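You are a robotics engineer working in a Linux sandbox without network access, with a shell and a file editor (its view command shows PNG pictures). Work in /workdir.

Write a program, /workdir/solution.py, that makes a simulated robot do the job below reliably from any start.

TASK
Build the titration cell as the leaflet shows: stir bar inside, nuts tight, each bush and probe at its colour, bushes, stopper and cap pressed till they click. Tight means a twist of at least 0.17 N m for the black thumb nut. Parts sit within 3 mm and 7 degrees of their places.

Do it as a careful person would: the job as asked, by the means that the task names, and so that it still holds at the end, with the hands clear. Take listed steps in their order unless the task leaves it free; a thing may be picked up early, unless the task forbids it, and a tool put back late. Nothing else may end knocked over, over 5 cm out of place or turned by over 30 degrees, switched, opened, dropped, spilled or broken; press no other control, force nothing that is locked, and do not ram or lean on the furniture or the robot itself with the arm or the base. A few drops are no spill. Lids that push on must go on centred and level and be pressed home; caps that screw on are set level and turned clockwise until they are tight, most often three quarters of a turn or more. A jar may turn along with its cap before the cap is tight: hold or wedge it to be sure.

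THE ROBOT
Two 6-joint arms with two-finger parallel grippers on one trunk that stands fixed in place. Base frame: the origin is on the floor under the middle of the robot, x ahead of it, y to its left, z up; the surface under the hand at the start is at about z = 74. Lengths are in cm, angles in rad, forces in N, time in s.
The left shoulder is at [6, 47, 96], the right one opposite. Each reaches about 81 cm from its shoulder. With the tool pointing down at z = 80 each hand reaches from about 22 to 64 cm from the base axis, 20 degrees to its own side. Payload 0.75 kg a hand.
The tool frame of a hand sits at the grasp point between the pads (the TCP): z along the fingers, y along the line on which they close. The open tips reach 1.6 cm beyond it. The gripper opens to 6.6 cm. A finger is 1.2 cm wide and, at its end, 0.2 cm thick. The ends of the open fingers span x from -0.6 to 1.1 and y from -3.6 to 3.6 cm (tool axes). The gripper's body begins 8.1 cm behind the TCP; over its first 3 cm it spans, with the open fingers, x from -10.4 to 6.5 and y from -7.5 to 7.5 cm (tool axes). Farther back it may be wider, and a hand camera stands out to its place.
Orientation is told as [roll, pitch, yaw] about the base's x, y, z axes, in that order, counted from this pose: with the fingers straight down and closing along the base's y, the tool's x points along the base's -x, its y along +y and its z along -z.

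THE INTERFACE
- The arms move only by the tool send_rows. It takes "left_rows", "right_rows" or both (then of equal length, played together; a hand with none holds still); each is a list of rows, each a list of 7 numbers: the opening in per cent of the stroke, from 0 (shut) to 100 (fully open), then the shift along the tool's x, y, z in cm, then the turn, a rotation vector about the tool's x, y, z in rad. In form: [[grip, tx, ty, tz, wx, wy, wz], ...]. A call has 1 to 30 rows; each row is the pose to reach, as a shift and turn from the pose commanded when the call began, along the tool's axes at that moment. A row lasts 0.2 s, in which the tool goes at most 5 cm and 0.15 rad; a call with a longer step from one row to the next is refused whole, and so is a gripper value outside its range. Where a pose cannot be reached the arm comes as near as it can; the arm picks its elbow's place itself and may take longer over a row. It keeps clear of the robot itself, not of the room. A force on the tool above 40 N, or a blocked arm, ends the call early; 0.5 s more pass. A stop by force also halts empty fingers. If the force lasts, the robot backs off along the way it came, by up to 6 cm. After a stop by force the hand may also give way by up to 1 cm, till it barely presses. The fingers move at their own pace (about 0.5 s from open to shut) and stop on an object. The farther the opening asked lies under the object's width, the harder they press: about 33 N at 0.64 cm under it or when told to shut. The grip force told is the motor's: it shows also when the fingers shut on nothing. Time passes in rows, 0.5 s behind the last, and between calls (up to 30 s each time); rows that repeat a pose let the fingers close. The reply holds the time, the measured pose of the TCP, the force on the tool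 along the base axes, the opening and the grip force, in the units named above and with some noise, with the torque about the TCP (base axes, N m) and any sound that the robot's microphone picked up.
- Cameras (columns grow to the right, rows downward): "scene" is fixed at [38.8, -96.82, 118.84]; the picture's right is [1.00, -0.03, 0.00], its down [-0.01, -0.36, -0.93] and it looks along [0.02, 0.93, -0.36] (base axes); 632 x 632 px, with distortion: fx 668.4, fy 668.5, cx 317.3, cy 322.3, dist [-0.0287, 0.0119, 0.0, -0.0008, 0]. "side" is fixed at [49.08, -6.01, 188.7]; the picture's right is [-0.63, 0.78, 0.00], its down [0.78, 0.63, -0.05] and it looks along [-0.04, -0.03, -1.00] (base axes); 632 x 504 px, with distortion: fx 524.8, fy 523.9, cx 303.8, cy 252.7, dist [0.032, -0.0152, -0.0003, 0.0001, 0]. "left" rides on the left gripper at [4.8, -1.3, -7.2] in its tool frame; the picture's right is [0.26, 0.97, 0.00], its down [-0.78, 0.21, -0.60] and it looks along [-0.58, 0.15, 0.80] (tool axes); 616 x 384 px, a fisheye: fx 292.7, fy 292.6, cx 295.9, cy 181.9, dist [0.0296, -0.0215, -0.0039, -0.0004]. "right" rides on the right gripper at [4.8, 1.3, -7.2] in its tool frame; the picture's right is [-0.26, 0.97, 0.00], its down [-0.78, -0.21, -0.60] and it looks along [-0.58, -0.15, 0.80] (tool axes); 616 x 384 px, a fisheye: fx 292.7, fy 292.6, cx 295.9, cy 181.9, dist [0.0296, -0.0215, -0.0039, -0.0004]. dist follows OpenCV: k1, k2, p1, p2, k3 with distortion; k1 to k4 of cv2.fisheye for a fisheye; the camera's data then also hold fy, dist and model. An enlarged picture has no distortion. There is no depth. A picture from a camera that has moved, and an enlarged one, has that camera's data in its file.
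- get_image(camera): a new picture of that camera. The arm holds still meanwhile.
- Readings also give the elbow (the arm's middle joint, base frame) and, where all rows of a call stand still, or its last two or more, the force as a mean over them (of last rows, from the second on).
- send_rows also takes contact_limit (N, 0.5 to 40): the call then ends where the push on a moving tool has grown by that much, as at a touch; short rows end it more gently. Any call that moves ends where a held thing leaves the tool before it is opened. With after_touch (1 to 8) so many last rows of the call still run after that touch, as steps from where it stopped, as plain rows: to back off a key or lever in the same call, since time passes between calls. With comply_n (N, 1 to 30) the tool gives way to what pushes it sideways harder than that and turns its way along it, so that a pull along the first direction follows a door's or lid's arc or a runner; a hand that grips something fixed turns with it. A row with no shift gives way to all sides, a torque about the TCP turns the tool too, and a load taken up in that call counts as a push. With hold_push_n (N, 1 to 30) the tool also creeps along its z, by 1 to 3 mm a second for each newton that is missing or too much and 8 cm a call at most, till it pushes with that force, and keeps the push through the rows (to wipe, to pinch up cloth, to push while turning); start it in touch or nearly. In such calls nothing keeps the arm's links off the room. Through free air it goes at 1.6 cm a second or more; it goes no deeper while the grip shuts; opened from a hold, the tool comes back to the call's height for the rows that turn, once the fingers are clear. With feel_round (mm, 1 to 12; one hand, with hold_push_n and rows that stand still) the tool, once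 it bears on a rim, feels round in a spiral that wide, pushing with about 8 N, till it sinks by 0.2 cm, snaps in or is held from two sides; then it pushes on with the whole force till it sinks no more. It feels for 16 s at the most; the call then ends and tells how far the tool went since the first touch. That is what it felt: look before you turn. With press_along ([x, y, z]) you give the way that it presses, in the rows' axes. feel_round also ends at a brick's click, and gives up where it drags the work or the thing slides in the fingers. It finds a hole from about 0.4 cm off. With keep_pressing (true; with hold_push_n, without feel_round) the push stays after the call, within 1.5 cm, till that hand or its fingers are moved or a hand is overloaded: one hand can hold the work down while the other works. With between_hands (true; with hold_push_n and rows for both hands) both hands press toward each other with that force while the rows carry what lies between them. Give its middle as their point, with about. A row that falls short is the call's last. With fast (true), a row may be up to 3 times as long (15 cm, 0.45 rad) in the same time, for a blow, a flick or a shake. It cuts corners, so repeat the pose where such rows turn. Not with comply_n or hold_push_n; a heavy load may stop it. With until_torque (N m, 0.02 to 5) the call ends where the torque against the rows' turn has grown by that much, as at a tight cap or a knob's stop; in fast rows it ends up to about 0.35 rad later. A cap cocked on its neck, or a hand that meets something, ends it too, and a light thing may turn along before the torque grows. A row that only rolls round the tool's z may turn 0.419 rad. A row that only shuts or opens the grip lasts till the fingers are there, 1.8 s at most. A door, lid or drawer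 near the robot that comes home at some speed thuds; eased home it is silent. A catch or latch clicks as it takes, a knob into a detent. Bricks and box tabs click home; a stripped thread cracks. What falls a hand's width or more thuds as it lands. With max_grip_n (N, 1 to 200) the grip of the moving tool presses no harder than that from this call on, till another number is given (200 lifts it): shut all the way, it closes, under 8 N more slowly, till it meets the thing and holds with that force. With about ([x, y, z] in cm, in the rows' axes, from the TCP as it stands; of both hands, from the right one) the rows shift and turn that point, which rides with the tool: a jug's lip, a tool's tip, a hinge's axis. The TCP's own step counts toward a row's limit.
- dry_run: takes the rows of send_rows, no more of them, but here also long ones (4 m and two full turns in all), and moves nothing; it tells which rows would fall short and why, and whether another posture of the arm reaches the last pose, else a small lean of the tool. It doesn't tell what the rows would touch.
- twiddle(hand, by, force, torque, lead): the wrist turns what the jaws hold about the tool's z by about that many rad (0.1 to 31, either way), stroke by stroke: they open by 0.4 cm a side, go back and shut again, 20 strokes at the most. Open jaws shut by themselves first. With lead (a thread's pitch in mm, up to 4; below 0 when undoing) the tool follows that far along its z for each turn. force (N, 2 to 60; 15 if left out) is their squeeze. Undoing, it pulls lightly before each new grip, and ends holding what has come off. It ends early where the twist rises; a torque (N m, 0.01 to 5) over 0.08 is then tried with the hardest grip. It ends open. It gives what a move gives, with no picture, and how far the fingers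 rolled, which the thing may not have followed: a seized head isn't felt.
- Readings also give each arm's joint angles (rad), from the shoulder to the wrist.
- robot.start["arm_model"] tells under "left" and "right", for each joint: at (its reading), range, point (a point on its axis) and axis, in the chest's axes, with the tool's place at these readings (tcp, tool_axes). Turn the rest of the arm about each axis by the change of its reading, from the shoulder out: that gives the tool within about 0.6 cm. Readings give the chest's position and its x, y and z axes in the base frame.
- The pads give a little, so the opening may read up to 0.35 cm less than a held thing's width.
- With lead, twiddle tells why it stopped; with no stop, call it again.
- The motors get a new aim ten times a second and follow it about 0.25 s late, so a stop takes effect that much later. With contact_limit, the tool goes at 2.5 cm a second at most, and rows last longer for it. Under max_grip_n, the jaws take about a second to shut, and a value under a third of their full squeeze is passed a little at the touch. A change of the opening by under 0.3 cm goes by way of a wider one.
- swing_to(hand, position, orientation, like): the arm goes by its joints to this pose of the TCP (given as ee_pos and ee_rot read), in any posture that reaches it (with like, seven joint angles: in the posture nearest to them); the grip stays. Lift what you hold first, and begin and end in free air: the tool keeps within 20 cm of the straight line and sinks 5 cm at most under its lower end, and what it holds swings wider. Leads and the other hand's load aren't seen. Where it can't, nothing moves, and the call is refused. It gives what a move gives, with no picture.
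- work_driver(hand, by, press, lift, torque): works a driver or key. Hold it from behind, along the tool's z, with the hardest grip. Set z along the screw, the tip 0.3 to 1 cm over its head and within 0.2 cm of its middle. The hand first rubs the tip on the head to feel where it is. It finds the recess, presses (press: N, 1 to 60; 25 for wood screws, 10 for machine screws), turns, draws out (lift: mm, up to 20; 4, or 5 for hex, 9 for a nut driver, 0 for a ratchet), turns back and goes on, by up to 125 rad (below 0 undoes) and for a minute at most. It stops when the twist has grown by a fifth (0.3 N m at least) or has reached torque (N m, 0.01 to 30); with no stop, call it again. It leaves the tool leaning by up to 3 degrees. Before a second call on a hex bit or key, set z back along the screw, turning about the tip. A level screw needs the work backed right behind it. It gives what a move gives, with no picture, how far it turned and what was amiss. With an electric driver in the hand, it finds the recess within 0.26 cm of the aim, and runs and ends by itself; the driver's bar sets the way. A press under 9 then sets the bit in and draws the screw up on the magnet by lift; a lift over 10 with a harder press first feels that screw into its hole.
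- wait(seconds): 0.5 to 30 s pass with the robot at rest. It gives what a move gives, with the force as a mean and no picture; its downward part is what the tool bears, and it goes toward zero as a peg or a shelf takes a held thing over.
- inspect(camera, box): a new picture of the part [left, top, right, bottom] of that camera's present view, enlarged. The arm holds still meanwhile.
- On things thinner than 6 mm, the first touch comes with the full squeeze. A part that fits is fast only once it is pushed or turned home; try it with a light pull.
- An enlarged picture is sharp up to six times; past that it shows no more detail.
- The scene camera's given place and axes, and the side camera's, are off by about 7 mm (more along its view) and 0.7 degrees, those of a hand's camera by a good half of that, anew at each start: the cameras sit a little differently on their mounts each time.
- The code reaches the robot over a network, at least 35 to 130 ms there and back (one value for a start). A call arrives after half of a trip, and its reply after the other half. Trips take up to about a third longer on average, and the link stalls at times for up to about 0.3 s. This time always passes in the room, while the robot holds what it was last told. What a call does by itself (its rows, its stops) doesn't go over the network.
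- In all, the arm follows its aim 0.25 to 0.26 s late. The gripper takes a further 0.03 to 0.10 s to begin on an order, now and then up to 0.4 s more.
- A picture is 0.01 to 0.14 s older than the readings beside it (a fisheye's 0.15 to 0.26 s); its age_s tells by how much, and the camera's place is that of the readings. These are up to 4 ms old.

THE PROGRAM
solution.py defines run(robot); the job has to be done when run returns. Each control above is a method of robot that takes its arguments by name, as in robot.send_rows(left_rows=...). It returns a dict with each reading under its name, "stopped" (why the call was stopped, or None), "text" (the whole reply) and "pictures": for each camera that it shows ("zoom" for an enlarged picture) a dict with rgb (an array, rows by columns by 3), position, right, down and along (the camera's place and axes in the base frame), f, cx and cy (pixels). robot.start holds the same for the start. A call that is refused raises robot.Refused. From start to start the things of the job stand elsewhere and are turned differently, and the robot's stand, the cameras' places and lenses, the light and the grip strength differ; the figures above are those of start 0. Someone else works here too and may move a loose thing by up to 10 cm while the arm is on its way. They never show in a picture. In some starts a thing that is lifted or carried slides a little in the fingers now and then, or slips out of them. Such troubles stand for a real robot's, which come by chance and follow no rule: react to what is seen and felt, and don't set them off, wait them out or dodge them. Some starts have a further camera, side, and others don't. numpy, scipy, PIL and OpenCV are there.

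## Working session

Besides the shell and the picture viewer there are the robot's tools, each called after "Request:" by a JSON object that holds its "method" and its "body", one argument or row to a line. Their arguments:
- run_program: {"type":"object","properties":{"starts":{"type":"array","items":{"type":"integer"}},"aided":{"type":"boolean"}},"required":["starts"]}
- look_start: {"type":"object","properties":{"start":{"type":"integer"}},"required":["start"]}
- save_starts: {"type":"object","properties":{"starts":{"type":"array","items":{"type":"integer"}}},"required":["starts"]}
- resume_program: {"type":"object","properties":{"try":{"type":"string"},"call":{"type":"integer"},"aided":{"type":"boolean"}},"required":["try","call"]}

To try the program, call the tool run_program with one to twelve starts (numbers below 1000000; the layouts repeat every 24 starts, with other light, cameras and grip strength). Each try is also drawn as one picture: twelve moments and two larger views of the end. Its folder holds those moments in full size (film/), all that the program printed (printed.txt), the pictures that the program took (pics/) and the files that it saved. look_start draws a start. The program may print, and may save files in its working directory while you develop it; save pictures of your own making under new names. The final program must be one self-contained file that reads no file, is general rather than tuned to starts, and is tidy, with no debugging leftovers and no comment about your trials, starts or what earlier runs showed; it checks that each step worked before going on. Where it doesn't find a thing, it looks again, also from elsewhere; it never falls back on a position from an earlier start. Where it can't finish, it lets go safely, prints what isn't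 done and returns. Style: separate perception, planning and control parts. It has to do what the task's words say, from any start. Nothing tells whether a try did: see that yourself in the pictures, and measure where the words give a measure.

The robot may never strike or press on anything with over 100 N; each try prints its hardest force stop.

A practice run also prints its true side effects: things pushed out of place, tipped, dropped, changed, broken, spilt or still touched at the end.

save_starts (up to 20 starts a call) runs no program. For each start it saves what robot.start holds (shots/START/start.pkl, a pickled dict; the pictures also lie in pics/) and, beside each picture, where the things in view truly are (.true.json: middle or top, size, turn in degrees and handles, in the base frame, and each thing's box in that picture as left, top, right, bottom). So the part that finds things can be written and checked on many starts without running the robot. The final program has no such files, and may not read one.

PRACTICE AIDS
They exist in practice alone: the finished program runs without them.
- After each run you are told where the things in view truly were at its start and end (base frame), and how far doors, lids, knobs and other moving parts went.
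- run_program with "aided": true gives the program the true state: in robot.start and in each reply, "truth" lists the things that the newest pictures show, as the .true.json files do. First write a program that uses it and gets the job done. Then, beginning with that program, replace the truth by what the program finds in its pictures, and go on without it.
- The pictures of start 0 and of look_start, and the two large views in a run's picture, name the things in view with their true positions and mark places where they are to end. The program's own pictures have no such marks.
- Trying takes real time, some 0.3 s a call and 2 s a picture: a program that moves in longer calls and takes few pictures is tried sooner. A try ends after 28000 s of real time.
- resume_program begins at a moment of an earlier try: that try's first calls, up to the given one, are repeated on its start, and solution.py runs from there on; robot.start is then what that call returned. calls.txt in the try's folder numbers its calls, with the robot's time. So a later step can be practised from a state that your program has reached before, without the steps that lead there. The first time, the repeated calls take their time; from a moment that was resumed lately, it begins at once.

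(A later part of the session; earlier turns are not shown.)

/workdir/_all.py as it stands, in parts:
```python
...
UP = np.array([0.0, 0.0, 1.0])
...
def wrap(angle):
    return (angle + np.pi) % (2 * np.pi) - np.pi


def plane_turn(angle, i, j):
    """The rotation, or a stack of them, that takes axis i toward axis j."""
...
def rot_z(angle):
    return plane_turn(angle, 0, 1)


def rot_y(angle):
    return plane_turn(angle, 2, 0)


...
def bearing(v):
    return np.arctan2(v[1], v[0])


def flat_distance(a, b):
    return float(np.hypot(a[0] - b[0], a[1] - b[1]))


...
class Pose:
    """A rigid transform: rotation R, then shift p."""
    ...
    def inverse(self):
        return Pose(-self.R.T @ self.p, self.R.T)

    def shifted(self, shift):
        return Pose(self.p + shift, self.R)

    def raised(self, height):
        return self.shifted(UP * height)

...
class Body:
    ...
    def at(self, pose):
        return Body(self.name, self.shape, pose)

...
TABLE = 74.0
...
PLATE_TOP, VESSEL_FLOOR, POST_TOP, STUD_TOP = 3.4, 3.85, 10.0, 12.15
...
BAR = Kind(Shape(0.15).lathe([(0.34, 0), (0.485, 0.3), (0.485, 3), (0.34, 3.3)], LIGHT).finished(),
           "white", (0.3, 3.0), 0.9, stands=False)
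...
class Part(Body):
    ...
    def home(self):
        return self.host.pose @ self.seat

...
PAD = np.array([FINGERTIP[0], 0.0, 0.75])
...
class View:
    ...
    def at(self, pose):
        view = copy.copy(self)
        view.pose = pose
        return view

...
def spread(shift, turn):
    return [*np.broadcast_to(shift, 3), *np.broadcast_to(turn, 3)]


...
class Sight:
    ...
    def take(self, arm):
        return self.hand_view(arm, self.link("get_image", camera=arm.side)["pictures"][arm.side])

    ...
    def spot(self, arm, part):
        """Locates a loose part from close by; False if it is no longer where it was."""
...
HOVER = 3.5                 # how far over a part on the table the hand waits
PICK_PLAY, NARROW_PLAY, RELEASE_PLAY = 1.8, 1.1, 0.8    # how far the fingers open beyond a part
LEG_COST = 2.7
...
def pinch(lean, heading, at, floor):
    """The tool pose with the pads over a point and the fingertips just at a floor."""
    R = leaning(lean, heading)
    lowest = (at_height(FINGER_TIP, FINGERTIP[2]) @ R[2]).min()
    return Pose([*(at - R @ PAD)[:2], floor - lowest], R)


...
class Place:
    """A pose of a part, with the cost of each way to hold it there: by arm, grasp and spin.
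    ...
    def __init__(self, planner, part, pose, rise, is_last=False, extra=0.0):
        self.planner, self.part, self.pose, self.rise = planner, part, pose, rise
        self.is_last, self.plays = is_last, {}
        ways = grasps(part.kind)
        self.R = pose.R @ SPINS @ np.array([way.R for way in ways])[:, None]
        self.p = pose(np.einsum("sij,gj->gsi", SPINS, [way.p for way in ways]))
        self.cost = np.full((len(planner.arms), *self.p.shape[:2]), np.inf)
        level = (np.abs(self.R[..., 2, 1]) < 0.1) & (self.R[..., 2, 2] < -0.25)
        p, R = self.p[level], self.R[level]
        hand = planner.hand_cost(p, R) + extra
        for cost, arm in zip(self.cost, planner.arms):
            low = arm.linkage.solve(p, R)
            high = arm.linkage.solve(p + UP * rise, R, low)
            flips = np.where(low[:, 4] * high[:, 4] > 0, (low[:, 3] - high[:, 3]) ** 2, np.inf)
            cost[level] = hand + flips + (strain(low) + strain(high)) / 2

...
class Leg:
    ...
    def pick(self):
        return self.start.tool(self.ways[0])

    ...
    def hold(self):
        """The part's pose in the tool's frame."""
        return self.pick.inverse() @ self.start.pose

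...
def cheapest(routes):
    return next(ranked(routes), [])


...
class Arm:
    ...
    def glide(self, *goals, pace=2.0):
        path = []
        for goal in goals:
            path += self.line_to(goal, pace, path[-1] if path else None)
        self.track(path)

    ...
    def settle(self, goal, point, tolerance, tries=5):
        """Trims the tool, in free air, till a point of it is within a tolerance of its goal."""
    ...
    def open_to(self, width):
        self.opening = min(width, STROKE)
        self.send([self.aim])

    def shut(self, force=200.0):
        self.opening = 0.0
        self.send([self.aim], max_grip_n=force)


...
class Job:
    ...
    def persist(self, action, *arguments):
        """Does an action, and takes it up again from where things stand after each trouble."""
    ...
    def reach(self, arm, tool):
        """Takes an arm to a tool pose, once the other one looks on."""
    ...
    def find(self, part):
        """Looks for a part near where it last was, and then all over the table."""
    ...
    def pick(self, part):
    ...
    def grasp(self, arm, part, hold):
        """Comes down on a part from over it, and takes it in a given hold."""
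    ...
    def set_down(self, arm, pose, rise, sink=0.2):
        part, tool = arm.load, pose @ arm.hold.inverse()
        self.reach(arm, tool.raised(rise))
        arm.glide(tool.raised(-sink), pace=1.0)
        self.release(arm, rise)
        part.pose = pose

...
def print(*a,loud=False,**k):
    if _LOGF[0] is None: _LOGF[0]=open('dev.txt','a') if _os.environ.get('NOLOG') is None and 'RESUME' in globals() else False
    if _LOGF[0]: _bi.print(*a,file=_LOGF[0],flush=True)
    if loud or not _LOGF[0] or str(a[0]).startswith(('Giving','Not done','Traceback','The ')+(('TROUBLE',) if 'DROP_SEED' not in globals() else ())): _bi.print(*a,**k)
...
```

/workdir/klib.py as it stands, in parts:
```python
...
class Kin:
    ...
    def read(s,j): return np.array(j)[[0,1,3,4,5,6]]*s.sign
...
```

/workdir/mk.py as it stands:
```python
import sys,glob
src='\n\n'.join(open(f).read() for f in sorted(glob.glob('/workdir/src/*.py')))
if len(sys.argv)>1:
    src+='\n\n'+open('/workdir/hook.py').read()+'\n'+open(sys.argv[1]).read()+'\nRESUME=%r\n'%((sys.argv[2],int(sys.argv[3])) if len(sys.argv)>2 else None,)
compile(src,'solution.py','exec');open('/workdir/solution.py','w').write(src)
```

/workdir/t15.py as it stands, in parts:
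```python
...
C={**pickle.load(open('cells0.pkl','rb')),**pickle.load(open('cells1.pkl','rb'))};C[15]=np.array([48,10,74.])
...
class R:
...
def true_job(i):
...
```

View /workdir/v/a.png

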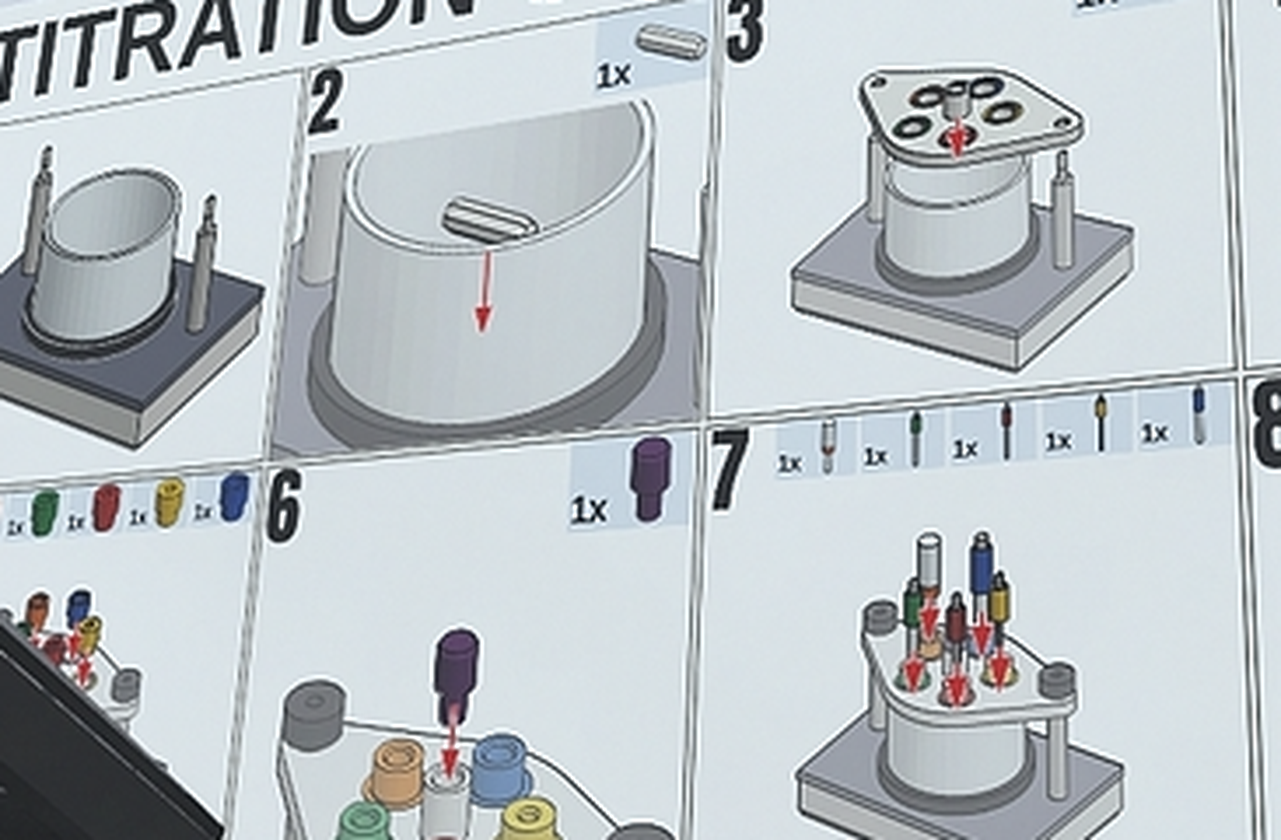

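```bash
cd /workdir; cat src/g_control.py; tail -15 src/h_job.py; cat t15.py; sed -n 120,140p hook.py; ls x
```

```text
# ======================================================================================
# Control: moving an arm with soft, sticking joints
# ======================================================================================

# How far a joint's aim leads its angle while that falls and while it rises: a fixed part
# in rad, and a part for each N m of the arm's weight on the joint.
LEAD_FALLING = np.array([[-0.7, -2.8, -8.2, -4.8, -6.4, -5.0], [0, -4.6, -2.5, -19, 0, 0]]) * 1e-3
LEAD_RISING = np.array([[0.7, -2.0, 12.6, 4.8, 6.7, 5.0], [0, -0.5, -3.4, -19, -14, 0]]) * 1e-3
STIFFNESS = np.array([43.0, 250.0, 230.0, 20.0, 50.0, 10.0])     # N m per rad
LANDING_NOISE = np.array([1.5, 2.5, 3.0, 2.5, 2.5, 2.5]) * 1e-3
LEAST_STEP = 4e-4


class Trouble(Exception):
    """Something went wrong that the step at hand cannot mend by itself."""


class Refusal(Trouble):
    """The robot would not do what it was asked."""


class Loss(Trouble):
    """A thing is nowhere to be seen."""


class Link:
    """Passes calls to the robot, hands the readings to the arms and counts the clicks heard."""

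    def __init__(self, robot):
        self.robot, self.start, self.latches = robot, robot.start, 0
        self.arms = [Arm(self, "left"), Arm(self, "right")]
        self.arms[0].other, self.arms[1].other = self.arms[::-1]

    def __call__(self, control, **arguments):
        try:
            reply = getattr(self.robot, control)(**arguments)
        except self.robot.Refused as refusal:
            raise Refusal(str(refusal)) from refusal
        for arm in self.arms:
            if f"{arm.side}_ee_pos" in reply:
                arm.note(reply)
        heard = str(reply.get("heard"))
        self.latches += heard.count("snap") + heard.count("click") - heard.count("pop")
        return reply


class Arm:
    """One arm. reading and aim are the robot's joint angles, q the true ones."""

    def __init__(self, link, side):
        start = link.start
        self.link, self.side = link, side
        self.signs = np.array([-1, 1, 1, -1, 1, -1]) if side == "left" else np.ones(6)
        shoulder = np.add(start["chest position"], start["arm_model"][side]["point"][1])
        self.linkage = Linkage(shoulder)
        self.offsets, self.bias = np.zeros(6), Pose()
        self.trim = np.zeros((2, 6))
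        self.other, self.load, self.hold = None, None, None
        self.note(start)
        self.aim, self.opening = self.reading, STROKE
        self.is_adrift = False      # after a stop the aim is uncertain till the next swing
        camera = View(start["pictures"][side]).told
        self.mount = self.told_mount = self.linkage.tool(self.reading).inverse() @ camera

    def note(self, reply):
        def told(name):
            return np.array(reply[f"{self.side}_{name}"], float)

        turn = Rotation.from_euler("xyz", told("ee_rot")).as_matrix()
        tool = Pose(told("ee_pos"), turn @ HAND_DOWN)
        angles = np.delete(told("joint angles"), 2) * self.signs
        self.reading = self.linkage.approach(angles, tool, ORIGIN, spread(0.01, 1e-3), 1e-3)
        self.width, self.torque = float(told("gripper_width")), told("wrist_torque")

    def holds(self, part):
        return abs(self.width + 0.1 - part.kind.width) < 0.4

    def take_up(self, reply, aim):
        """Checks the reply to a move toward an aim."""
        self.aim = aim
        if reply["stopped"]:
            self.lose_aim()
            raise Trouble(reply["stopped"])
        if self.load and not self.holds(self.load):
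            raise Trouble(f"the {self.load.name} has slipped")
        if self.is_stretched and aim[2] > ELBOW_STRAIGHT + 0.25:
            self.is_adrift = True
            raise Trouble(f"the {self.side} elbow does not bend")

    @property
    def is_stretched(self):
        return self.reading[2] < ELBOW_STRAIGHT + 0.06

    @property
    def q(self):
        return self.reading + self.offsets

    @property
    def tool(self):
        return self.bias @ self.linkage.tool(self.q)

    @property
    def camera(self):
        return self.tool @ self.mount

    @property
    def height(self):
        """How far the load is over its seat."""
        return self.load.height_of(self.tool @ self.hold)

    def over_seat(self, height):
        """The tool pose that holds the load a height over its seat."""
        home = self.load.home_for(self.tool @ self.hold)
        return home.shifted(home.axis * height) @ self.hold.inverse()

    def camera_at(self, reading):
        return self.linkage.tool(reading + self.offsets) @ self.mount

    def bodies(self):
        return [body.at(self.bias @ body.pose)
                for body in self.linkage.bodies(self.q, self.width, self.side)]

    def leads(self, q):
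        """How far the aims lead the joints while these fall and while they rise."""
        load = np.array([np.ones(6), self.linkage.weight_torques(q)])
        return (np.array([LEAD_FALLING, LEAD_RISING]) * load).sum(1) + self.trim

    def aim_for(self, q, step):
        """The aim that brings each joint to q by a step, or leaves it at rest."""
        falling, rising = self.leads(q)
        share = (1 + np.sign(step) * (np.abs(step) > LEAST_STEP)) / 2
        return q - self.offsets + falling + share * (rising - falling)

    def send(self, aims, **options):
        """Plays joint aims as rows."""
        rows, last = [], self.aim
        for aim in aims:
            twist = self.linkage.tool(last).twist_to(self.linkage.tool(aim))
            count = int(max(np.linalg.norm(twist[:3]) / 4.0, np.linalg.norm(twist[3:]) / 0.145)) + 1
            rows += list(np.linspace(last, aim, count + 1)[1:])
            last = aim
        for first in range(0, len(rows), 30):
            origin = self.linkage.tool(self.aim).inverse()
            steps = [origin @ self.linkage.tool(aim) for aim in rows[first:first + 30]]
            grip = 100 * self.opening / STROKE
            table = [np.r_[grip, step.p, rot_log(step.R)].tolist() for step in steps]
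            reply = self.link("send_rows", **{f"{self.side}_rows": table}, **options)
            self.take_up(reply, rows[first:first + 30][-1])

    def track(self, path):
        """Follows true joint angles and comes to rest at the last."""
        aims = [self.aim_for(q, q - before) for before, q in zip([self.q, *path], path)]
        self.send(aims + aims[-1:])

    def swing(self, q, splits=2):
        """Goes to true joint angles through free air, in parts if need be; False if refused."""
        aim = self.aim_for(q, q - self.q)
        tool = self.linkage.tool(aim)
        try:
            reply = self.link(
                "swing_to", hand=self.side, position=tool.p.tolist(),
                orientation=Rotation.from_matrix(tool.R @ HAND_DOWN).as_euler("xyz").tolist(),
                like=np.insert(aim * self.signs, 2, 0.0).tolist())
        except Refusal:
            stops = (self.q + q) / 2, q
            return splits > 0 and all(self.swing(stop, splits - 1) for stop in stops)
        self.bias, self.trim, self.is_adrift = Pose(), self.trim / 2, False
        self.take_up(reply, aim)
        return True

    def steer(self, q):
        """Goes to true joint angles by rows in place of a swing; False if it falls short."""
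        self.track(np.linspace(self.q, q, int(np.abs(q - self.q).max() / 0.15) + 2)[1:])
        if self.swing(q, 0):
            return True
        self.lose_aim()
        return False

    def lose_aim(self):
        self.aim, self.is_adrift = self.aim_for(self.q, np.zeros(6)), True

    def flex(self):
        """Bends a straight elbow the right way: it follows the hand, which nods and draws in."""
        self.swing(self.q)
        straight = self.aim + (ELBOW_STRAIGHT - self.aim[2]) * np.array([0, -0.5, 1, 0, -0.5, 0])
        stages = (-0.6, 0.0), (0.0, 0.0), (0.15, 0.3), (0.15, 0.8), (0.15, 0.8)
        self.send([straight + [0, -0.1 - bend / 2, bend, 0, nod * np.cos(straight[3]) - bend / 2, 0]
                   for nod, bend in stages])

    def line_to(self, goal, pace, q=None):
        """Joint angles along a straight line to a tool pose, pace cm apart."""
        goal, path = self.bias.inverse() @ goal, [self.q if q is None else q]
        start = self.linkage.tool(path[0])
        twist = start.twist_to(goal)
        count = int(max(np.linalg.norm(twist[:3]) / pace, np.linalg.norm(twist[3:]) / 0.135)) + 1
        for share in np.arange(1, count + 1) / count:
            tool = self.linkage.within_reach(start.toward(goal, share))
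            path.append(self.linkage.approach(path[-1], tool, ORIGIN, spread(0.005, 0.002), 0.1))
        return path[1:]

    def glide(self, *goals, pace=2.0):
        path = []
        for goal in goals:
            path += self.line_to(goal, pace, path[-1] if path else None)
        self.track(path)

    def step_to(self, goal, point, tolerance):
        """The step of those joints that bring a point of the tool surest to its goal.

        Each joint that moves lands a little off, so the others are better left at rest.
        """
        at = self.tool @ Pose(point)
        miss = at.twist_to(goal @ Pose(point)) / tolerance
        jacobian = self.linkage.jacobian(self.q, self.bias.inverse()(at.p)) / tolerance[:, None]
        best = (np.inf, None)
        for moving in grid(*[(0, 1)] * 6)[1:]:
            columns = jacobian * moving
            step = np.linalg.solve(columns.T @ columns + np.eye(6) / 0.1 ** 2, columns.T @ miss)
            risk = ((columns @ step - miss) ** 2).sum() + ((columns * LANDING_NOISE) ** 2).sum()
            best = min(best, (risk, step), key=lambda option: option[0])
        return best[1], np.linalg.norm(miss)

    def settle(self, goal, point, tolerance, tries=5):
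        """Trims the tool, in free air, till a point of it is within a tolerance of its goal."""
        for _ in range(tries):
            step, miss = self.step_to(goal, point, np.array(tolerance))
            debug("settle", miss, (self.tool @ Pose(point)).twist_to(goal @ Pose(point)), step)
            if miss < 1.0:
                return
            target = self.q + step
            self.track([target])
            for sense, trim in zip((-1, 1), self.trim):
                trim += 0.5 * np.clip(target - self.q, -0.008, 0.008) * (sense * step > -LEAST_STEP)

    def press(self, q, force, outward=0.0):
        """Bears down and outward through the load with forces, in N, without leaving a posture."""
        jacobian = self.linkage.jacobian(q, self.linkage.tool(q)(self.hold.p))
        torques = rot_z(q[0]) @ [outward, 0.0, -force] @ jacobian[:3] / 100
        aim = self.aim_for(q, np.sign(torques)) + torques / STIFFNESS
        self.send([(self.aim + aim) / 2, aim, aim])

    def open_to(self, width):
        self.opening = min(width, STROKE)
        self.send([self.aim])

    def shut(self, force=200.0):
        self.opening = 0.0
        self.send([self.aim], max_grip_n=force)
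                    break
            debug("twist", self, arm, nut, idle, False)
            arm.open_to(NUT.width + TURNING_PLAY)
            if min(twists) > AMPLY_TIGHT:
                break
        return min(twists)

    def take_nut(self, arm, nut, grip):
        arm.shut(grip)
        if not arm.holds(nut):
            raise Trouble(f"the fingers missed the {nut.name}")


def run(robot):
    Job(robot).run()
from dev import *
import tab,time
C={**pickle.load(open('cells0.pkl','rb')),**pickle.load(open('cells1.pkl','rb'))};C[15]=np.array([48,10,74.])
NAME={'long stir bar':'stir bar','cell lid':'lid','blue electrode':'blue probe','yellow temperature probe':'yellow probe','red dosing tip':'red probe','green gas frit':'green probe','orange drying tube':'orange probe','orange drying tube cap':'cap','purple stopper':'stopper'}
class R:
    Refused=Exception
def true_job(i):
    R.start=pickle.load(open(f'shots/{i}/start.pkl','rb'));j=Job(R);w=j.world
    w.cell.pose=Pose([round((C[i][0]-3)/5)*5+3,round(C[i][1]/5)*5,74]);P={p.name:p for p in w.parts};nuts=['left thumb nut','right thumb nut']
    for t in tab.truth(i):
        n=nuts.pop(0) if 'nut' in t['name'] else NAME.get(t['name'],t['name'].replace('port ',''));p=P[n]
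        pose=Pose(R=rot_z(np.radians(t['yaw'])+(np.pi/2 if n=='lid' else 0)))@list(p.kind.rests.values())[0]
        p.pose=pose.shifted((t['centre']-p.at(pose).middle)*[1,1,0]+UP*74)
    for p in w.parts:
        if p.pose is None: p.pose=Pose(w.cell.pose.p+[-18,-8*(1+w.parts.index(p)%3),0])@list(p.kind.rests.values())[0];print('unseen',p.name)
    w.fixtures=[rack_around([p.pose.p[:2] for p in w.parts if 'probe' in p.name]),Body('block',BLOCK,Pose(w.cell.pose.p+[-15,-17,0]))]
    w.ground=slab(outline(np.vstack([b.pose(b.shape.hull.corners) for b in w.bodies])[:,:2]),0,148)
    for a in j.arms: a.reading=j.planner.watching(a)
    return j
def show(l): return f"{l.arm.side[0].upper()}{np.degrees(np.pi-l.pick.tilt):.0f}"+'n'*(l.start.plays[l.ways[0]]<1.5)
if __name__=='__main__':
  for i in eval(sys.argv[1]):
    j=true_job(i);out=[];t0=time.time()
    for step in j.world.steps:
        for p in sorted(step,key=lambda p:-flat_distance(p.home.p,j.arms[1].linkage.shoulder)):
            t=time.time();legs=j.planner.route(p);n=''.join(x[0] for x in p.name.split())
            out.append(n+':'+('NONE' if not legs else '+'.join(map(show,legs))+f'={sum(l.cost-LEG_COST for l in legs):.1f}')+(f'({time.time()-t:.0f}s)' if time.time()-t>2 else ''))
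            p.pose=p.home if p.kind is not BAR else Pose(p.home.p)@BAR.rests['lying']
    print(i,j.world.cell.pose.p[:2],' '.join(out),round(time.time()-t0),flush=True)
def upgrade(job):
    job.views=None;job.sight.calibration=None
    for a,b in zip(job.arms,job.arms[::-1]):
        a.other=b
        for k,v in dict(trim=np.zeros((2,6)),load=None,hold=None).items(): a.__dict__.setdefault(k,v)
    for p in job.world.parts: p.__dict__.setdefault('last_seen',None)
    return {p.name:p for p in job.world.parts}
bar.py
bush.py
closeups.py
drop.py
explore.py
flex.py
full.py
latchexp.py
lid.py
nonut.py
nut.py
nutexp.py
refuse.py
rest.py
```

```bash
cd /workdir; export OMP_NUM_THREADS=1; cat > t94.py <<'E'
# least fall of the bar laid along y in the middle, by cell place
from t15 import *
import _all,collections
cells=collections.defaultdict(list)
for i in range(24): cells[(round((C[i][0]-3)/5)*5+3,round(C[i][1]/5)*5)].append(i)
print(dict(cells))
rest=BAR.rests['lying']
def G(offs,leans=(0,10,20,28,35,42,48)):
    return [rest.inverse()@pinch(l,h,rest(BAR.mark+UP*o),0.15) for l in np.radians(leans) for h in (0,np.pi) for o in offs]
for xy,ids in sorted(cells.items()):
    j=true_job(ids[0]);bar=j.world.parts[0];out=[]
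    for offs,slope in (((0,),0),((-.9,.9),0),((-.9,.9),0.35),((-.9,.9),0.7),((0,),0.35)):
        g=G(offs);_all.grasps=lambda kind:g
        res='none'
        for fall in np.arange(0.1,5.5,0.4):
            pose=Pose(bar.home.p,rot_z(np.pi/2))@Pose(R=rot_y(np.pi/2+slope))@Pose(-BAR.mark)
            pose=pose.raised(bar.home.p[2]+fall-bar.at(pose).bottom)
            goal=Place(j.planner,bar,pose,POST_TOP-VESSEL_FLOOR,is_last=True)
            legs=cheapest([[goal]*2])
            if legs and legs[0].cost-LEG_COST<9:
                l=legs[0];res=f'{fall:.1f} {l.arm.side[0]}{np.degrees(np.pi-l.pick.tilt):.0f} c{(l.cost-LEG_COST)/2:.1f}';break
        out.append(res)
    print(xy,len(ids),' | '.join(out),flush=True)
E
time python3 t94.py 2>&1 | grep -v unseen
```

```text
{(48, 0): [0, 7, 13, 21, 22], (58, -5): [1], (53, -5): [2, 4, 20], (48, -5): [3, 17], (58, 0): [5], (48, -10): [6, 8, 10, 11, 19], (53, 0): [9, 12], (53, -10): [14, 16], (48, 10): [15], (43, -10): [18], (43, 0): [23]}
(43, -10) 1 0.5 r0 c2.0 | 0.5 r10 c1.5 | 0.1 r0 c0.9 | 0.1 r5 c0.1 | 0.1 r0 c2.2
(43, 0) 1 1.7 l10 c2.4 | 0.5 r10 c3.8 | 0.5 r8 c3.1 | 0.1 l12 c2.9 | 0.9 r8 c3.5
(48, -10) 5 0.5 r0 c2.6 | 0.5 r10 c1.5 | 0.1 r0 c1.3 | 0.1 r2 c0.8 | 0.1 r0 c2.8
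(48, -5) 2 1.7 r10 c2.2 | 0.5 r10 c3.5 | 0.5 r8 c2.9 | 0.1 r8 c2.7 | 0.9 r8 c3.1
(48, 0) 5 2.9 l20 c3.7 | 2.5 r20 c3.1 | 1.7 l20 c3.6 | 0.9 l20 c3.6 | 2.1 l20 c3.2
(48, 10) 1 0.5 l0 c2.5 | 0.5 l10 c1.7 | 0.1 l0 c1.9 | 0.1 l5 c0.6 | 0.1 l0 c2.9
(53, -10) 2 1.7 r10 c3.2 | 0.9 r10 c4.0 | 0.5 r8 c3.9 | 0.1 r8 c3.7 | 0.9 r8 c4.3
(53, -5) 3 3.7 r28 c2.2 | 2.5 r20 c4.2 | 2.1 r22 c3.3 | 5.3 l50 c4.2 | 2.5 r22 c4.5
(53, 0) 2 4.9 l42 c2.8 | 3.7 l35 c3.7 | 4.1 l40 c2.2 | 2.5 l40 c3.5 | 4.1 l40 c3.0
(58, -5) 1 none | 4.9 r48 c3.3 | none | none | none
(58, 0) 1 none | none | none | none | none
real	0m31.890s
user	0m24.789s
sys	0m1.858s
```

```bash
cd /workdir; export OMP_NUM_THREADS=1; cat > t95.py <<'E'
# least fall with the hand rolled about the bar
from t15 import *
import _all,collections,inspect
src=inspect.getsource(_all.Place).replace("np.abs(self.R[..., 2, 1]) < 0.1","np.abs(self.R[..., 2, 1]) < ROLL[0]")
_all.ROLL=[0.1];exec(src,_all.__dict__);Place=_all.Place
cells=collections.defaultdict(list)
for i in range(24): cells[(round((C[i][0]-3)/5)*5+3,round(C[i][1]/5)*5)].append(i)
rest=BAR.rests['lying']
def G(offs,leans=(0,10,20,28,35,42,48)):
    return [rest.inverse()@pinch(l,h,rest(BAR.mark+UP*o),0.15) for l in np.radians(leans) for h in (0,np.pi) for o in offs]
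for xy,ids in sorted(cells.items()):
    if xy[0]<48 or abs(xy[1])==10 and xy[0]<53: continue
    j=true_job(ids[0]);bar=j.world.parts[0]
    for roll in (0.3,0.55):
      _all.ROLL[0]=roll;out=[]
      for offs,slope in (((0,),0),((-.9,.9),0),((-.9,.9),0.35),((-.9,.9),0.7),((-.9,.9),1.0)):
        g=G(offs);_all.grasps=lambda kind:g
        res='none'
        for fall in np.arange(0.1,5.5,0.4):
            pose=Pose(bar.home.p,rot_z(np.pi/2))@Pose(R=rot_y(np.pi/2+slope))@Pose(-BAR.mark)
            pose=pose.raised(bar.home.p[2]+fall-bar.at(pose).bottom)
            goal=Place(j.planner,bar,pose,POST_TOP-VESSEL_FLOOR,is_last=True)
            legs=cheapest([[goal]*2])
            if legs and legs[0].cost-LEG_COST<9:
                l=legs[0];res=f'{fall:.1f} {l.arm.side[0]}{np.degrees(np.pi-l.pick.tilt):.0f} r{np.degrees(np.arcsin(l.pick.R[2,1])):.0f} c{(l.cost-LEG_COST)/2:.1f}';break
        out.append(res)
      print(xy,len(ids),' | '.join(out),flush=True)
E
time python3 t95.py 2>&1 | grep -v unseen; cat x/bar.py; ls runs/039_start243/*.bin | head -8
```

```text
(48, -5) 2 1.7 r10 r-0 c2.2 | 0.5 r10 r-0 c3.5 | 0.5 r8 r0 c2.9 | 0.1 r8 r-0 c2.7 | 1.7 l24 r-8 c3.6
(48, -5) 2 1.7 r10 r-0 c2.2 | 0.5 r10 r-0 c3.5 | 0.5 r8 r0 c2.9 | 0.1 r8 r-0 c2.7 | 1.7 l24 r-8 c3.6
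(48, 0) 5 2.5 l18 r15 c2.0 | 2.5 r18 r-15 c2.7 | 1.7 l20 r0 c3.6 | 0.9 l20 r-0 c3.6 | 0.9 l22 r-0 c2.9
(48, 0) 5 2.5 l18 r15 c2.0 | 2.5 r18 r-15 c2.7 | 1.7 l20 r0 c3.6 | 0.9 l20 r-0 c3.6 | 0.9 l22 r-0 c2.9
(53, -10) 2 1.7 r10 r-0 c3.2 | 0.9 r10 r-0 c4.0 | 0.5 r8 r0 c3.9 | 0.1 r8 r-0 c3.7 | 2.1 r20 r-16 c0.8
(53, -10) 2 1.7 r10 r-0 c3.2 | 0.9 r10 r-0 c4.0 | 0.5 r8 r0 c3.9 | 0.1 r8 r-0 c3.7 | 2.1 r20 r-16 c0.8
(53, -5) 3 2.5 r18 r-15 c2.0 | 2.5 r18 r-15 c2.4 | 2.1 r16 r-14 c2.5 | 1.3 r13 r-11 c3.4 | 2.9 l39 r-8 c2.1
(53, -5) 3 2.5 r18 r-15 c2.0 | 2.5 r18 r-15 c2.4 | 2.1 r16 r-14 c2.5 | 1.3 r13 r-11 c3.4 | 2.9 r28 r-22 c0.8
(53, 0) 2 3.3 r25 r-15 c3.4 | 3.3 l25 r15 c4.3 | 2.5 l25 r14 c3.9 | 2.1 l24 r-11 c3.1 | 1.7 l24 r-8 c3.3
(53, 0) 2 3.3 r25 r-15 c3.4 | 3.3 l25 r15 c4.3 | 2.5 l25 r14 c3.9 | 2.1 l24 r-11 c3.1 | 1.7 l24 r-8 c3.3
(58, -5) 1 3.7 r31 r-15 c2.5 | 3.7 r31 r-15 c2.8 | 2.9 r25 r-14 c4.4 | none | 3.7 l43 r-16 c4.3
(58, -5) 1 3.7 r31 r-15 c2.5 | 3.7 r31 r-15 c2.8 | 2.9 r25 r-14 c4.4 | 2.5 r23 r-22 c4.3 | 3.7 r36 r-28 c0.4
(58, 0) 1 4.5 r44 r-15 c3.9 | 4.5 l38 r15 c4.0 | 4.1 l43 r14 c3.5 | 2.9 l42 r11 c3.2 | 2.9 l36 r-16 c2.3
(58, 0) 1 4.5 l36 r30 c3.1 | 4.5 r36 r-30 c3.7 | 4.1 l42 r28 c1.4 | 2.9 l42 r11 c3.2 | 2.9 l36 r-16 c2.3
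STATE='/workdir/v/009_start2.bin'
VERBOSE={'settle'}
def main(job):
    job.views=None;job.sight.calibration=None
    for a in job.arms: a.trim=np.zeros((2,6));a.load=a.hold=None
    P={p.name:p for p in job.world.parts}
    bar=P['stir bar'];leg=job.planner.route(bar)[0];arm=leg.arm
    job.pick(bar,leg)
    goal=leg.end.pose
    job.reach(arm,(goal@arm.hold.inverse()).raised(leg.end.rise))
    job.sight.gauge(arm,bar)
    arm.glide(goal@arm.hold.inverse());print('bar at',(arm.tool@arm.hold)(BAR.mark)-bar.home.p,arm.force)
    job.release(arm,leg.end.rise);bar.fitted=True
    job.sight.zoom(job.arms[1-job.arms.index(arm)],bar.home.p,7)
    lid=P['lid']
    while 1:
        legs=job.planner.route(lid);leg=legs[0];arm=leg.arm
        job.pick(lid,leg)
        if len(legs)==1: break
        tool=leg.end.pose@arm.hold.inverse()
        job.reach(arm,tool.raised(HOVER));arm.glide(tool.raised(-0.2));job.release(arm,HOVER);lid.pose=leg.end.pose
    job.reach(arm,(lid.home@arm.hold.inverse()).raised(leg.end.rise))
    snap(job)
    for k in range(2):
        h=arm.hold
        job.sight.gauge(arm,lid);print(h.twist_to(arm.hold),(arm.tool@arm.hold).twist_to(lid.home),arm.bias.twist_to(Pose()))
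        arm.glide((lid.home@arm.hold.inverse()).raised(LID.entry+0.4))
        arm.settle((lid.home@arm.hold.inverse()).raised(LID.entry+0.4),arm.hold.p,spread((0.07,0.07,0.15),(0.015,0.015,0.008)))
    snap(job)
runs/039_start243/explore.bin
runs/039_start243/find_0116.bin
runs/039_start243/gauge_005.bin
runs/039_start243/gauge_006.bin
runs/039_start243/gauge_008.bin
runs/039_start243/gauge_009.bin
runs/039_start243/gauge_012.bin
runs/039_start243/gauge_013.bin
real	2m23.078s
user	2m21.092s
sys	0m0.705s
```

```bash
cd /workdir; export OMP_NUM_THREADS=1; grep -n "survey" runs/039_start243/dev.txt; cat > x/barexp.py <<'E'
PICS=False;SAVE_GAUGE=False
def main(job):
    bar=job.world.parts[0];arm=job.arms[0];rest=BAR.rests['lying']
    P0=np.array([35.0,13.0,TABLE]);h0=bearing(P0-arm.linkage.shoulder)
    def truth():
        t=[x for x in job.robot.last_truth if 'stir bar' in x['name']][0]
        return np.array(t['centre']),np.radians(t['yaw']),t['tilt']
    job.reach(arm,pinch(0.3,h0,P0,TABLE+5));arm.open_to(3.0)
    job.sight.take(arm)
    conds=CONDS
    for rep in range(REPS):
      for slope,fall,roll,off,lean in conds:
        c,yaw,_=truth();yaw=h0+wrap(2*(yaw-h0))/2
        if flat_distance(c,P0)>4: print('bar far',c,loud=True)
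        bar.pose=Pose(c*[1,1,0]+UP*TABLE,rot_z(yaw))@rest.shifted(-rest(BAR.mark)*[1,1,0])
        d=rot_z(yaw)[:,0]
        tool=pinch(np.radians(lean),yaw,c+d*off,TABLE+0.15)
        arm.glide(tool.raised(2.5));arm.open_to(2.7)
        job.grasp(arm,bar,tool.inverse()@bar.pose)
        arm.glide(arm.tool.raised(2.0+fall))
        pose=Pose(P0,rot_z(h0))@Pose(R=rot_y(np.radians(slope))@plane_turn(np.radians(roll),1,2))@rest.shifted(-rest(BAR.mark))
        pose=pose.raised(TABLE+fall-bar.at(pose).bottom)
        goal=pose@arm.hold.inverse()
        arm.glide(goal.raised(1.0),goal.raised(0.2));arm.settle(goal,PAD,spread(0.12,0.03),3)
        c0,y0,t0=truth()
        arm.load=None;arm.open_to(BAR.width+RELEASE_PLAY)
        arm.glide(arm.tool.raised(2.5))
        c1,y1,t1=truth();dd=(c1-c0)@rot_z(h0);e=(c0-P0)@rot_z(h0)
        print('R',slope,fall,roll,off,lean,'| held %.1f %.1f z%.1f y%.0f t%d'%(e[0],e[1],c0[2]-74.45,np.degrees(wrap(2*(y0-h0))/2),t0),'| moved %.2f %.2f yaw %.0f'%(dd[0],dd[1],np.degrees(wrap(2*(y1-y0))/2)))
CONDS=[(0,0.3,0,0,20),(0,1.5,0,0,20),(0,2.5,0,0,20),(0,2.5,15,0,20),(0,0.5,0,0.9,20),(20,0.3,0,-0.9,35),(-20,0.5,0,0.9,0),(-40,0.0,0,0.9,-10),(-40,1.0,0,0.9,-10),(-40,2.0,15,0.9,-10),(40,0.0,0,-0.9,48)]
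REPS=6
E
n=$(ls runs/039_start243/state_*.bin | head -1 | sed 's/.*state_0*//; s/.bin//'); echo $n; python3 mk.py x/barexp.py 039_start243 $n
```

```text
18:[59] t=109 cpu=28 survey
59
```

Request:
{"method": "resume_program", "body": {
  "try": "039_start243",
  "call": 59,
  "aided": true
}}

```text
start 243: the program ran to its end; ended at 148 s after 70 calls; force stops 0; side effects: none; picture: runs/040_start243/film.png
truly, at the start (base frame, cm): long stir bar middle [35.5, 12.1, 74.5], turned -63.0 degrees; cell lid middle [58.5, 22.4, 75.5], turned 88.0 degrees; blue electrode middle [58.5, -29.4, 79.8], turned -104.0 degrees; yellow temperature probe middle [54.2, -25.8, 79.4], turned -104.0 degrees; red dosing tip middle [53.0, -30.7, 79.6], turned -104.0 degrees; green gas frit middle [59.7, -24.6, 79.4], turned -104.0 degrees; orange drying tube middle [57.3, -34.3, 81.3], turned -104.0 degrees; black thumb nut middle [31.1, 27.0, 74.7], turned -28.0 degrees; black thumb nut middle [42.7, 14.4, 74.7], turned 5.0 degrees; blue port bush middle [27.9, 19.8, 75.1], turned 143.0 degrees; yellow port bush middle [40.8, 22.0, 75.1], turned -114.0 degrees; red port bush middle [50.2, -17.6, 75.1], turned -95.0 degrees; green port bush middle [45.0, -24.6, 75.1], turned -111.0 degrees; orange port bush middle [44.2, 8.3, 75.1], turned -143.0 degrees; orange drying tube cap middle [40.4, -39.4, 74.6], turned 82.0 degrees; purple stopper middle [35.6, -9.1, 75.5], turned -100.0 degrees
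truly, at the end (base frame, cm): long stir bar middle [35.3, 13.1, 74.5], turned -55.0 degrees; cell lid middle [58.5, 22.4, 75.5], turned 88.0 degrees; blue electrode middle [58.5, -29.4, 79.8], turned -104.0 degrees; yellow temperature probe middle [54.2, -25.8, 79.4], turned -104.0 degrees; red dosing tip middle [53.0, -30.7, 79.6], turned -104.0 degrees; green gas frit middle [59.7, -24.6, 79.4], turned -104.0 degrees; orange drying tube middle [57.3, -34.3, 81.3], turned -104.0 degrees; black thumb nut middle [31.1, 27.0, 74.7], turned -28.0 degrees; black thumb nut middle [43.7, 14.2, 74.7], turned 11.0 degrees; blue port bush middle [27.9, 19.8, 75.1], turned 143.0 degrees; yellow port bush middle [40.8, 22.0, 75.1], turned -114.0 degrees; red port bush middle [50.2, -17.6, 75.1], turned -95.0 degrees; green port bush middle [45.0, -24.6, 75.1], turned -111.0 degrees; orange port bush middle [44.2, 8.3, 75.1], turned -143.0 degrees; orange drying tube cap middle [40.4, -39.4, 74.6], turned 82.0 degrees; purple stopper middle [35.6, -9.1, 75.5], turned -100.0 degrees
bar far [39.7 16.2 74.5]
Traceback (most recent call last):
  File "solution.py", line 2670, in run
    try: main(job)
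         ~~~~^^^^^
  File "solution.py", line 2736, in main
    job.grasp(arm,bar,tool.inverse()@bar.pose)
    ~~~~~~~~~^^^^^^^^^^^^^^^^^^^^^^^^^^^^^^^^^
  File "solution.py", line 2405, in grasp
    raise Trouble(f"the fingers missed the {part.name}")
<run_path>.Trouble: the fingers missed the stir bar

end 129 t=75 05:30:52
```

```bash
cd /workdir; export OMP_NUM_THREADS=1; python3 - <<'E'
s=open('x/barexp.py').read()
s=s.replace("P0=np.array([35.0,13.0,TABLE])","P0=np.array([33.0,7.0,TABLE])")
s=s.replace("""    job.reach(arm,pinch(0.3,h0,P0,TABLE+5));arm.open_to(3.0)
""","""    job.planner.goals=lambda part:[Place(job.planner,bar,Pose(P0,rot_z(h0))@rest.shifted(-rest(BAR.mark)*[1,1,0]),HOVER,is_last=True)]
    def first():
        for _ in range(8):
            if any(a.load for a in job.arms):
                leg=bar.leg;job.set_down(leg.arm,leg.goal,HOVER)
                if leg.end.is_last: return
            elif bar.pose is None: job.find(bar)
            else: job.pick(bar)
    job.persist(first)
    job.reach(arm,pinch(0.3,h0,P0,TABLE+5));arm.open_to(3.0)
""")
open('x/barexp.py','w').write(s)
E
python3 mk.py x/barexp.py 039_start243 59
```

```text
(no output)
```

Request:
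{"method": "resume_program", "body": {
  "try": "039_start243",
  "call": 59,
  "aided": true
}}

```text
start 243: the program ran to its end; ended at 258 s after 156 calls; force stops 1, the hardest at 40 N; side effects: none; picture: runs/041_start243/film.png
truly, at the start (base frame, cm): long stir bar middle [35.5, 12.1, 74.5], turned -63.0 degrees; cell lid middle [58.5, 22.4, 75.5], turned 88.0 degrees; blue electrode middle [58.5, -29.4, 79.8], turned -104.0 degrees; yellow temperature probe middle [54.2, -25.8, 79.4], turned -104.0 degrees; red dosing tip middle [53.0, -30.7, 79.6], turned -104.0 degrees; green gas frit middle [59.7, -24.6, 79.4], turned -104.0 degrees; orange drying tube middle [57.3, -34.3, 81.3], turned -104.0 degrees; black thumb nut middle [31.1, 27.0, 74.7], turned -28.0 degrees; black thumb nut middle [42.7, 14.4, 74.7], turned 5.0 degrees; blue port bush middle [27.9, 19.8, 75.1], turned 143.0 degrees; yellow port bush middle [40.8, 22.0, 75.1], turned -114.0 degrees; red port bush middle [50.2, -17.6, 75.1], turned -95.0 degrees; green port bush middle [45.0, -24.6, 75.1], turned -111.0 degrees; orange port bush middle [44.2, 8.3, 75.1], turned -143.0 degrees; orange drying tube cap middle [40.4, -39.4, 74.6], turned 82.0 degrees; purple stopper middle [35.6, -9.1, 75.5], turned -100.0 degrees
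truly, at the end (base frame, cm): long stir bar middle [35.8, 7.8, 74.5], turned 166.0 degrees; cell lid middle [58.5, 22.4, 75.5], turned 88.0 degrees; blue electrode middle [58.5, -29.4, 79.8], turned -104.0 degrees; yellow temperature probe middle [54.2, -25.8, 79.4], turned -104.0 degrees; red dosing tip middle [53.0, -30.7, 79.6], turned -104.0 degrees; green gas frit middle [59.7, -24.6, 79.4], turned -104.0 degrees; orange drying tube middle [57.3, -34.3, 81.3], turned -104.0 degrees; black thumb nut middle [31.1, 27.0, 74.7], turned -28.0 degrees; black thumb nut middle [42.7, 14.4, 74.7], turned 5.0 degrees; blue port bush middle [27.9, 19.8, 75.1], turned 143.0 degrees; yellow port bush middle [40.8, 22.0, 75.1], turned -114.0 degrees; red port bush middle [50.2, -17.6, 75.1], turned -95.0 degrees; green port bush middle [45.0, -24.6, 75.1], turned -111.0 degrees; orange port bush middle [44.2, 8.3, 75.1], turned -143.0 degrees; orange drying tube cap middle [40.4, -39.4, 74.6], turned 82.0 degrees; purple stopper middle [35.6, -9.1, 75.5], turned -100.0 degrees
Traceback (most recent call last):
  File "solution.py", line 2670, in run
    try: main(job)
         ~~~~^^^^^
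  File "solution.py", line 2745, in main
    job.grasp(arm,bar,tool.inverse()@bar.pose)
    ~~~~~~~~~^^^^^^^^^^^^^^^^^^^^^^^^^^^^^^^^^
  File "solution.py", line 2400, in grasp
    arm.settle(tool, PAD, spread((0.13, 0.13, 0.15), 0.03))
    ~~~~~~~~~~^^^^^^^^^^^^^^^^^^^^^^^^^^^^^^^^^^^^^^^^^^^^^
  File "solution.py", line 2137, in settle
    self.track([target])
    ~~~~~~~~~~^^^^^^^^^^
  File "solution.py", line 2059, in track
    self.send(aims + aims[-1:])
    ~~~~~~~~~^^^^^^^^^^^^^^^^^^
  File "solution.py", line 2054, in send
    self.take_up(reply, rows[first:first + 30][-1])
    ~~~~~~~~~~~~^^^^^^^^^^^^^^^^^^^^^^^^^^^^^^^^^^^
  File "solution.py", line 1989, in take_up
    raise Trouble(reply["stopped"])
<run_path>.Trouble: stopped in row 2 (left hand): the force on the tool passed its limit at 40 N (the readings are from after the stop); the commanded pose is now the measured one

end 215 t=111 05:32:41
```

```bash
cd /workdir; cp bak/solution_final_037.py solution.py; grep "^R" runs/041_start243/dev.txt | sort -s -k2,6
```

```text
R -20 0.5 0 0.9 0 | held -0.5 0.3 z0.8 y1 t19 | moved 0.03 -0.14 yaw -12
R -40 0.0 0 0.9 -10 | held 0.1 0.5 z1.0 y-0 t40 | moved 0.14 0.03 yaw 1
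R -40 1.0 0 0.9 -10 | held -0.2 0.2 z1.5 y-2 t40 | moved 0.09 1.75 yaw 38
R -40 2.0 15 0.9 -10 | held -0.5 -0.0 z2.5 y-3 t138 | moved 1.40 2.79 yaw 45
R 0 0.3 0 0 20 | held 0.0 0.2 z0.2 y-0 t0 | moved -0.08 0.06 yaw 0
R 0 0.5 0 0.9 20 | held -0.1 0.3 z0.5 y-1 t2 | moved -0.06 -0.08 yaw -7
R 0 1.5 0 0 20 | held 0.0 0.2 z1.5 y-0 t1 | moved 0.03 -0.14 yaw 1
R 0 2.5 0 0 20 | held 0.0 0.2 z2.5 y-1 t0 | moved 0.08 -0.06 yaw 16
R 0 2.5 15 0 20 | held -0.1 0.3 z2.5 y-0 t14 | moved 0.30 3.66 yaw 6
R 20 0.3 0 -0.9 35 | held -0.1 0.2 z0.8 y3 t21 | moved -0.14 -0.03 yaw 0
```

```bash
cd /workdir; export OMP_NUM_THREADS=1; python3 - <<'E'
s=open('x/barexp.py').read()
s=s.replace("""        arm.glide(tool.raised(2.5));arm.open_to(2.7)
        job.grasp(arm,bar,tool.inverse()@bar.pose)
""","""        hold=tool.inverse()@bar.pose
        arm.glide(arm.tool.raised(1.0),tool.raised(HOVER));arm.open_to(2.7)
        job.sight.spot(arm,bar)
        job.grasp(arm,bar,hold)
""")
s=s.replace("for slope,fall,roll,off,lean in conds","for slope,fall,roll,off,lean,grip in conds")
s=s.replace("        c0,y0,t0=truth()\n","        if grip: arm.shut(grip)\n        c0,y0,t0=truth()\n")
s=s.replace("print('R',slope,fall,roll,off,lean,","print('R',slope,fall,off,grip,lean,")
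s=s[:s.index('CONDS=[')]+"CONDS=[(0,f,0,o,20,g) for f in (0.6,1.5,2.5) for o in (0,0.9) for g in (0,3)]\nREPS=5\n"
open('x/barexp.py','w').write(s)
E
python3 mk.py x/barexp.py 039_start243 59
```

```text
(no output)
```

Request:
{"method": "resume_program", "body": {
  "try": "039_start243",
  "call": 59,
  "aided": true
}}

```text
start 243: the program ran to its end; ended at 879 s after 729 calls; force stops 0; side effects: none; picture: runs/042_start243/film.png
truly, at the start (base frame, cm): long stir bar middle [35.5, 12.1, 74.5], turned -63.0 degrees; cell lid middle [58.5, 22.4, 75.5], turned 88.0 degrees; blue electrode middle [58.5, -29.4, 79.8], turned -104.0 degrees; yellow temperature probe middle [54.2, -25.8, 79.4], turned -104.0 degrees; red dosing tip middle [53.0, -30.7, 79.6], turned -104.0 degrees; green gas frit middle [59.7, -24.6, 79.4], turned -104.0 degrees; orange drying tube middle [57.3, -34.3, 81.3], turned -104.0 degrees; black thumb nut middle [31.1, 27.0, 74.7], turned -28.0 degrees; black thumb nut middle [42.7, 14.4, 74.7], turned 5.0 degrees; blue port bush middle [27.9, 19.8, 75.1], turned 143.0 degrees; yellow port bush middle [40.8, 22.0, 75.1], turned -114.0 degrees; red port bush middle [50.2, -17.6, 75.1], turned -95.0 degrees; green port bush middle [45.0, -24.6, 75.1], turned -111.0 degrees; orange port bush middle [44.2, 8.3, 75.1], turned -143.0 degrees; orange drying tube cap middle [40.4, -39.4, 74.6], turned 82.0 degrees; purple stopper middle [35.6, -9.1, 75.5], turned -100.0 degrees
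truly, at the end (base frame, cm): long stir bar middle [33.2, 7.1, 74.5], turned 124.0 degrees; cell lid middle [58.5, 22.4, 75.5], turned 88.0 degrees; blue electrode middle [58.5, -29.4, 79.8], turned -104.0 degrees; yellow temperature probe middle [54.2, -25.8, 79.4], turned -104.0 degrees; red dosing tip middle [53.0, -30.7, 79.6], turned -104.0 degrees; green gas frit middle [59.7, -24.6, 79.4], turned -104.0 degrees; orange drying tube middle [57.3, -34.3, 81.3], turned -104.0 degrees; black thumb nut middle [31.1, 27.0, 74.7], turned -28.0 degrees; black thumb nut middle [42.7, 14.4, 74.7], turned 5.0 degrees; blue port bush middle [27.9, 19.8, 75.1], turned 143.0 degrees; yellow port bush middle [40.8, 22.0, 75.1], turned -114.0 degrees; red port bush middle [50.2, -17.6, 75.1], turned -95.0 degrees; green port bush middle [45.0, -24.6, 75.1], turned -111.0 degrees; orange port bush middle [44.2, 8.3, 75.1], turned -143.0 degrees; orange drying tube cap middle [40.4, -39.4, 74.6], turned 82.0 degrees; purple stopper middle [35.6, -9.1, 75.5], turned -100.0 degrees
end 788 t=497 05:35:20
```

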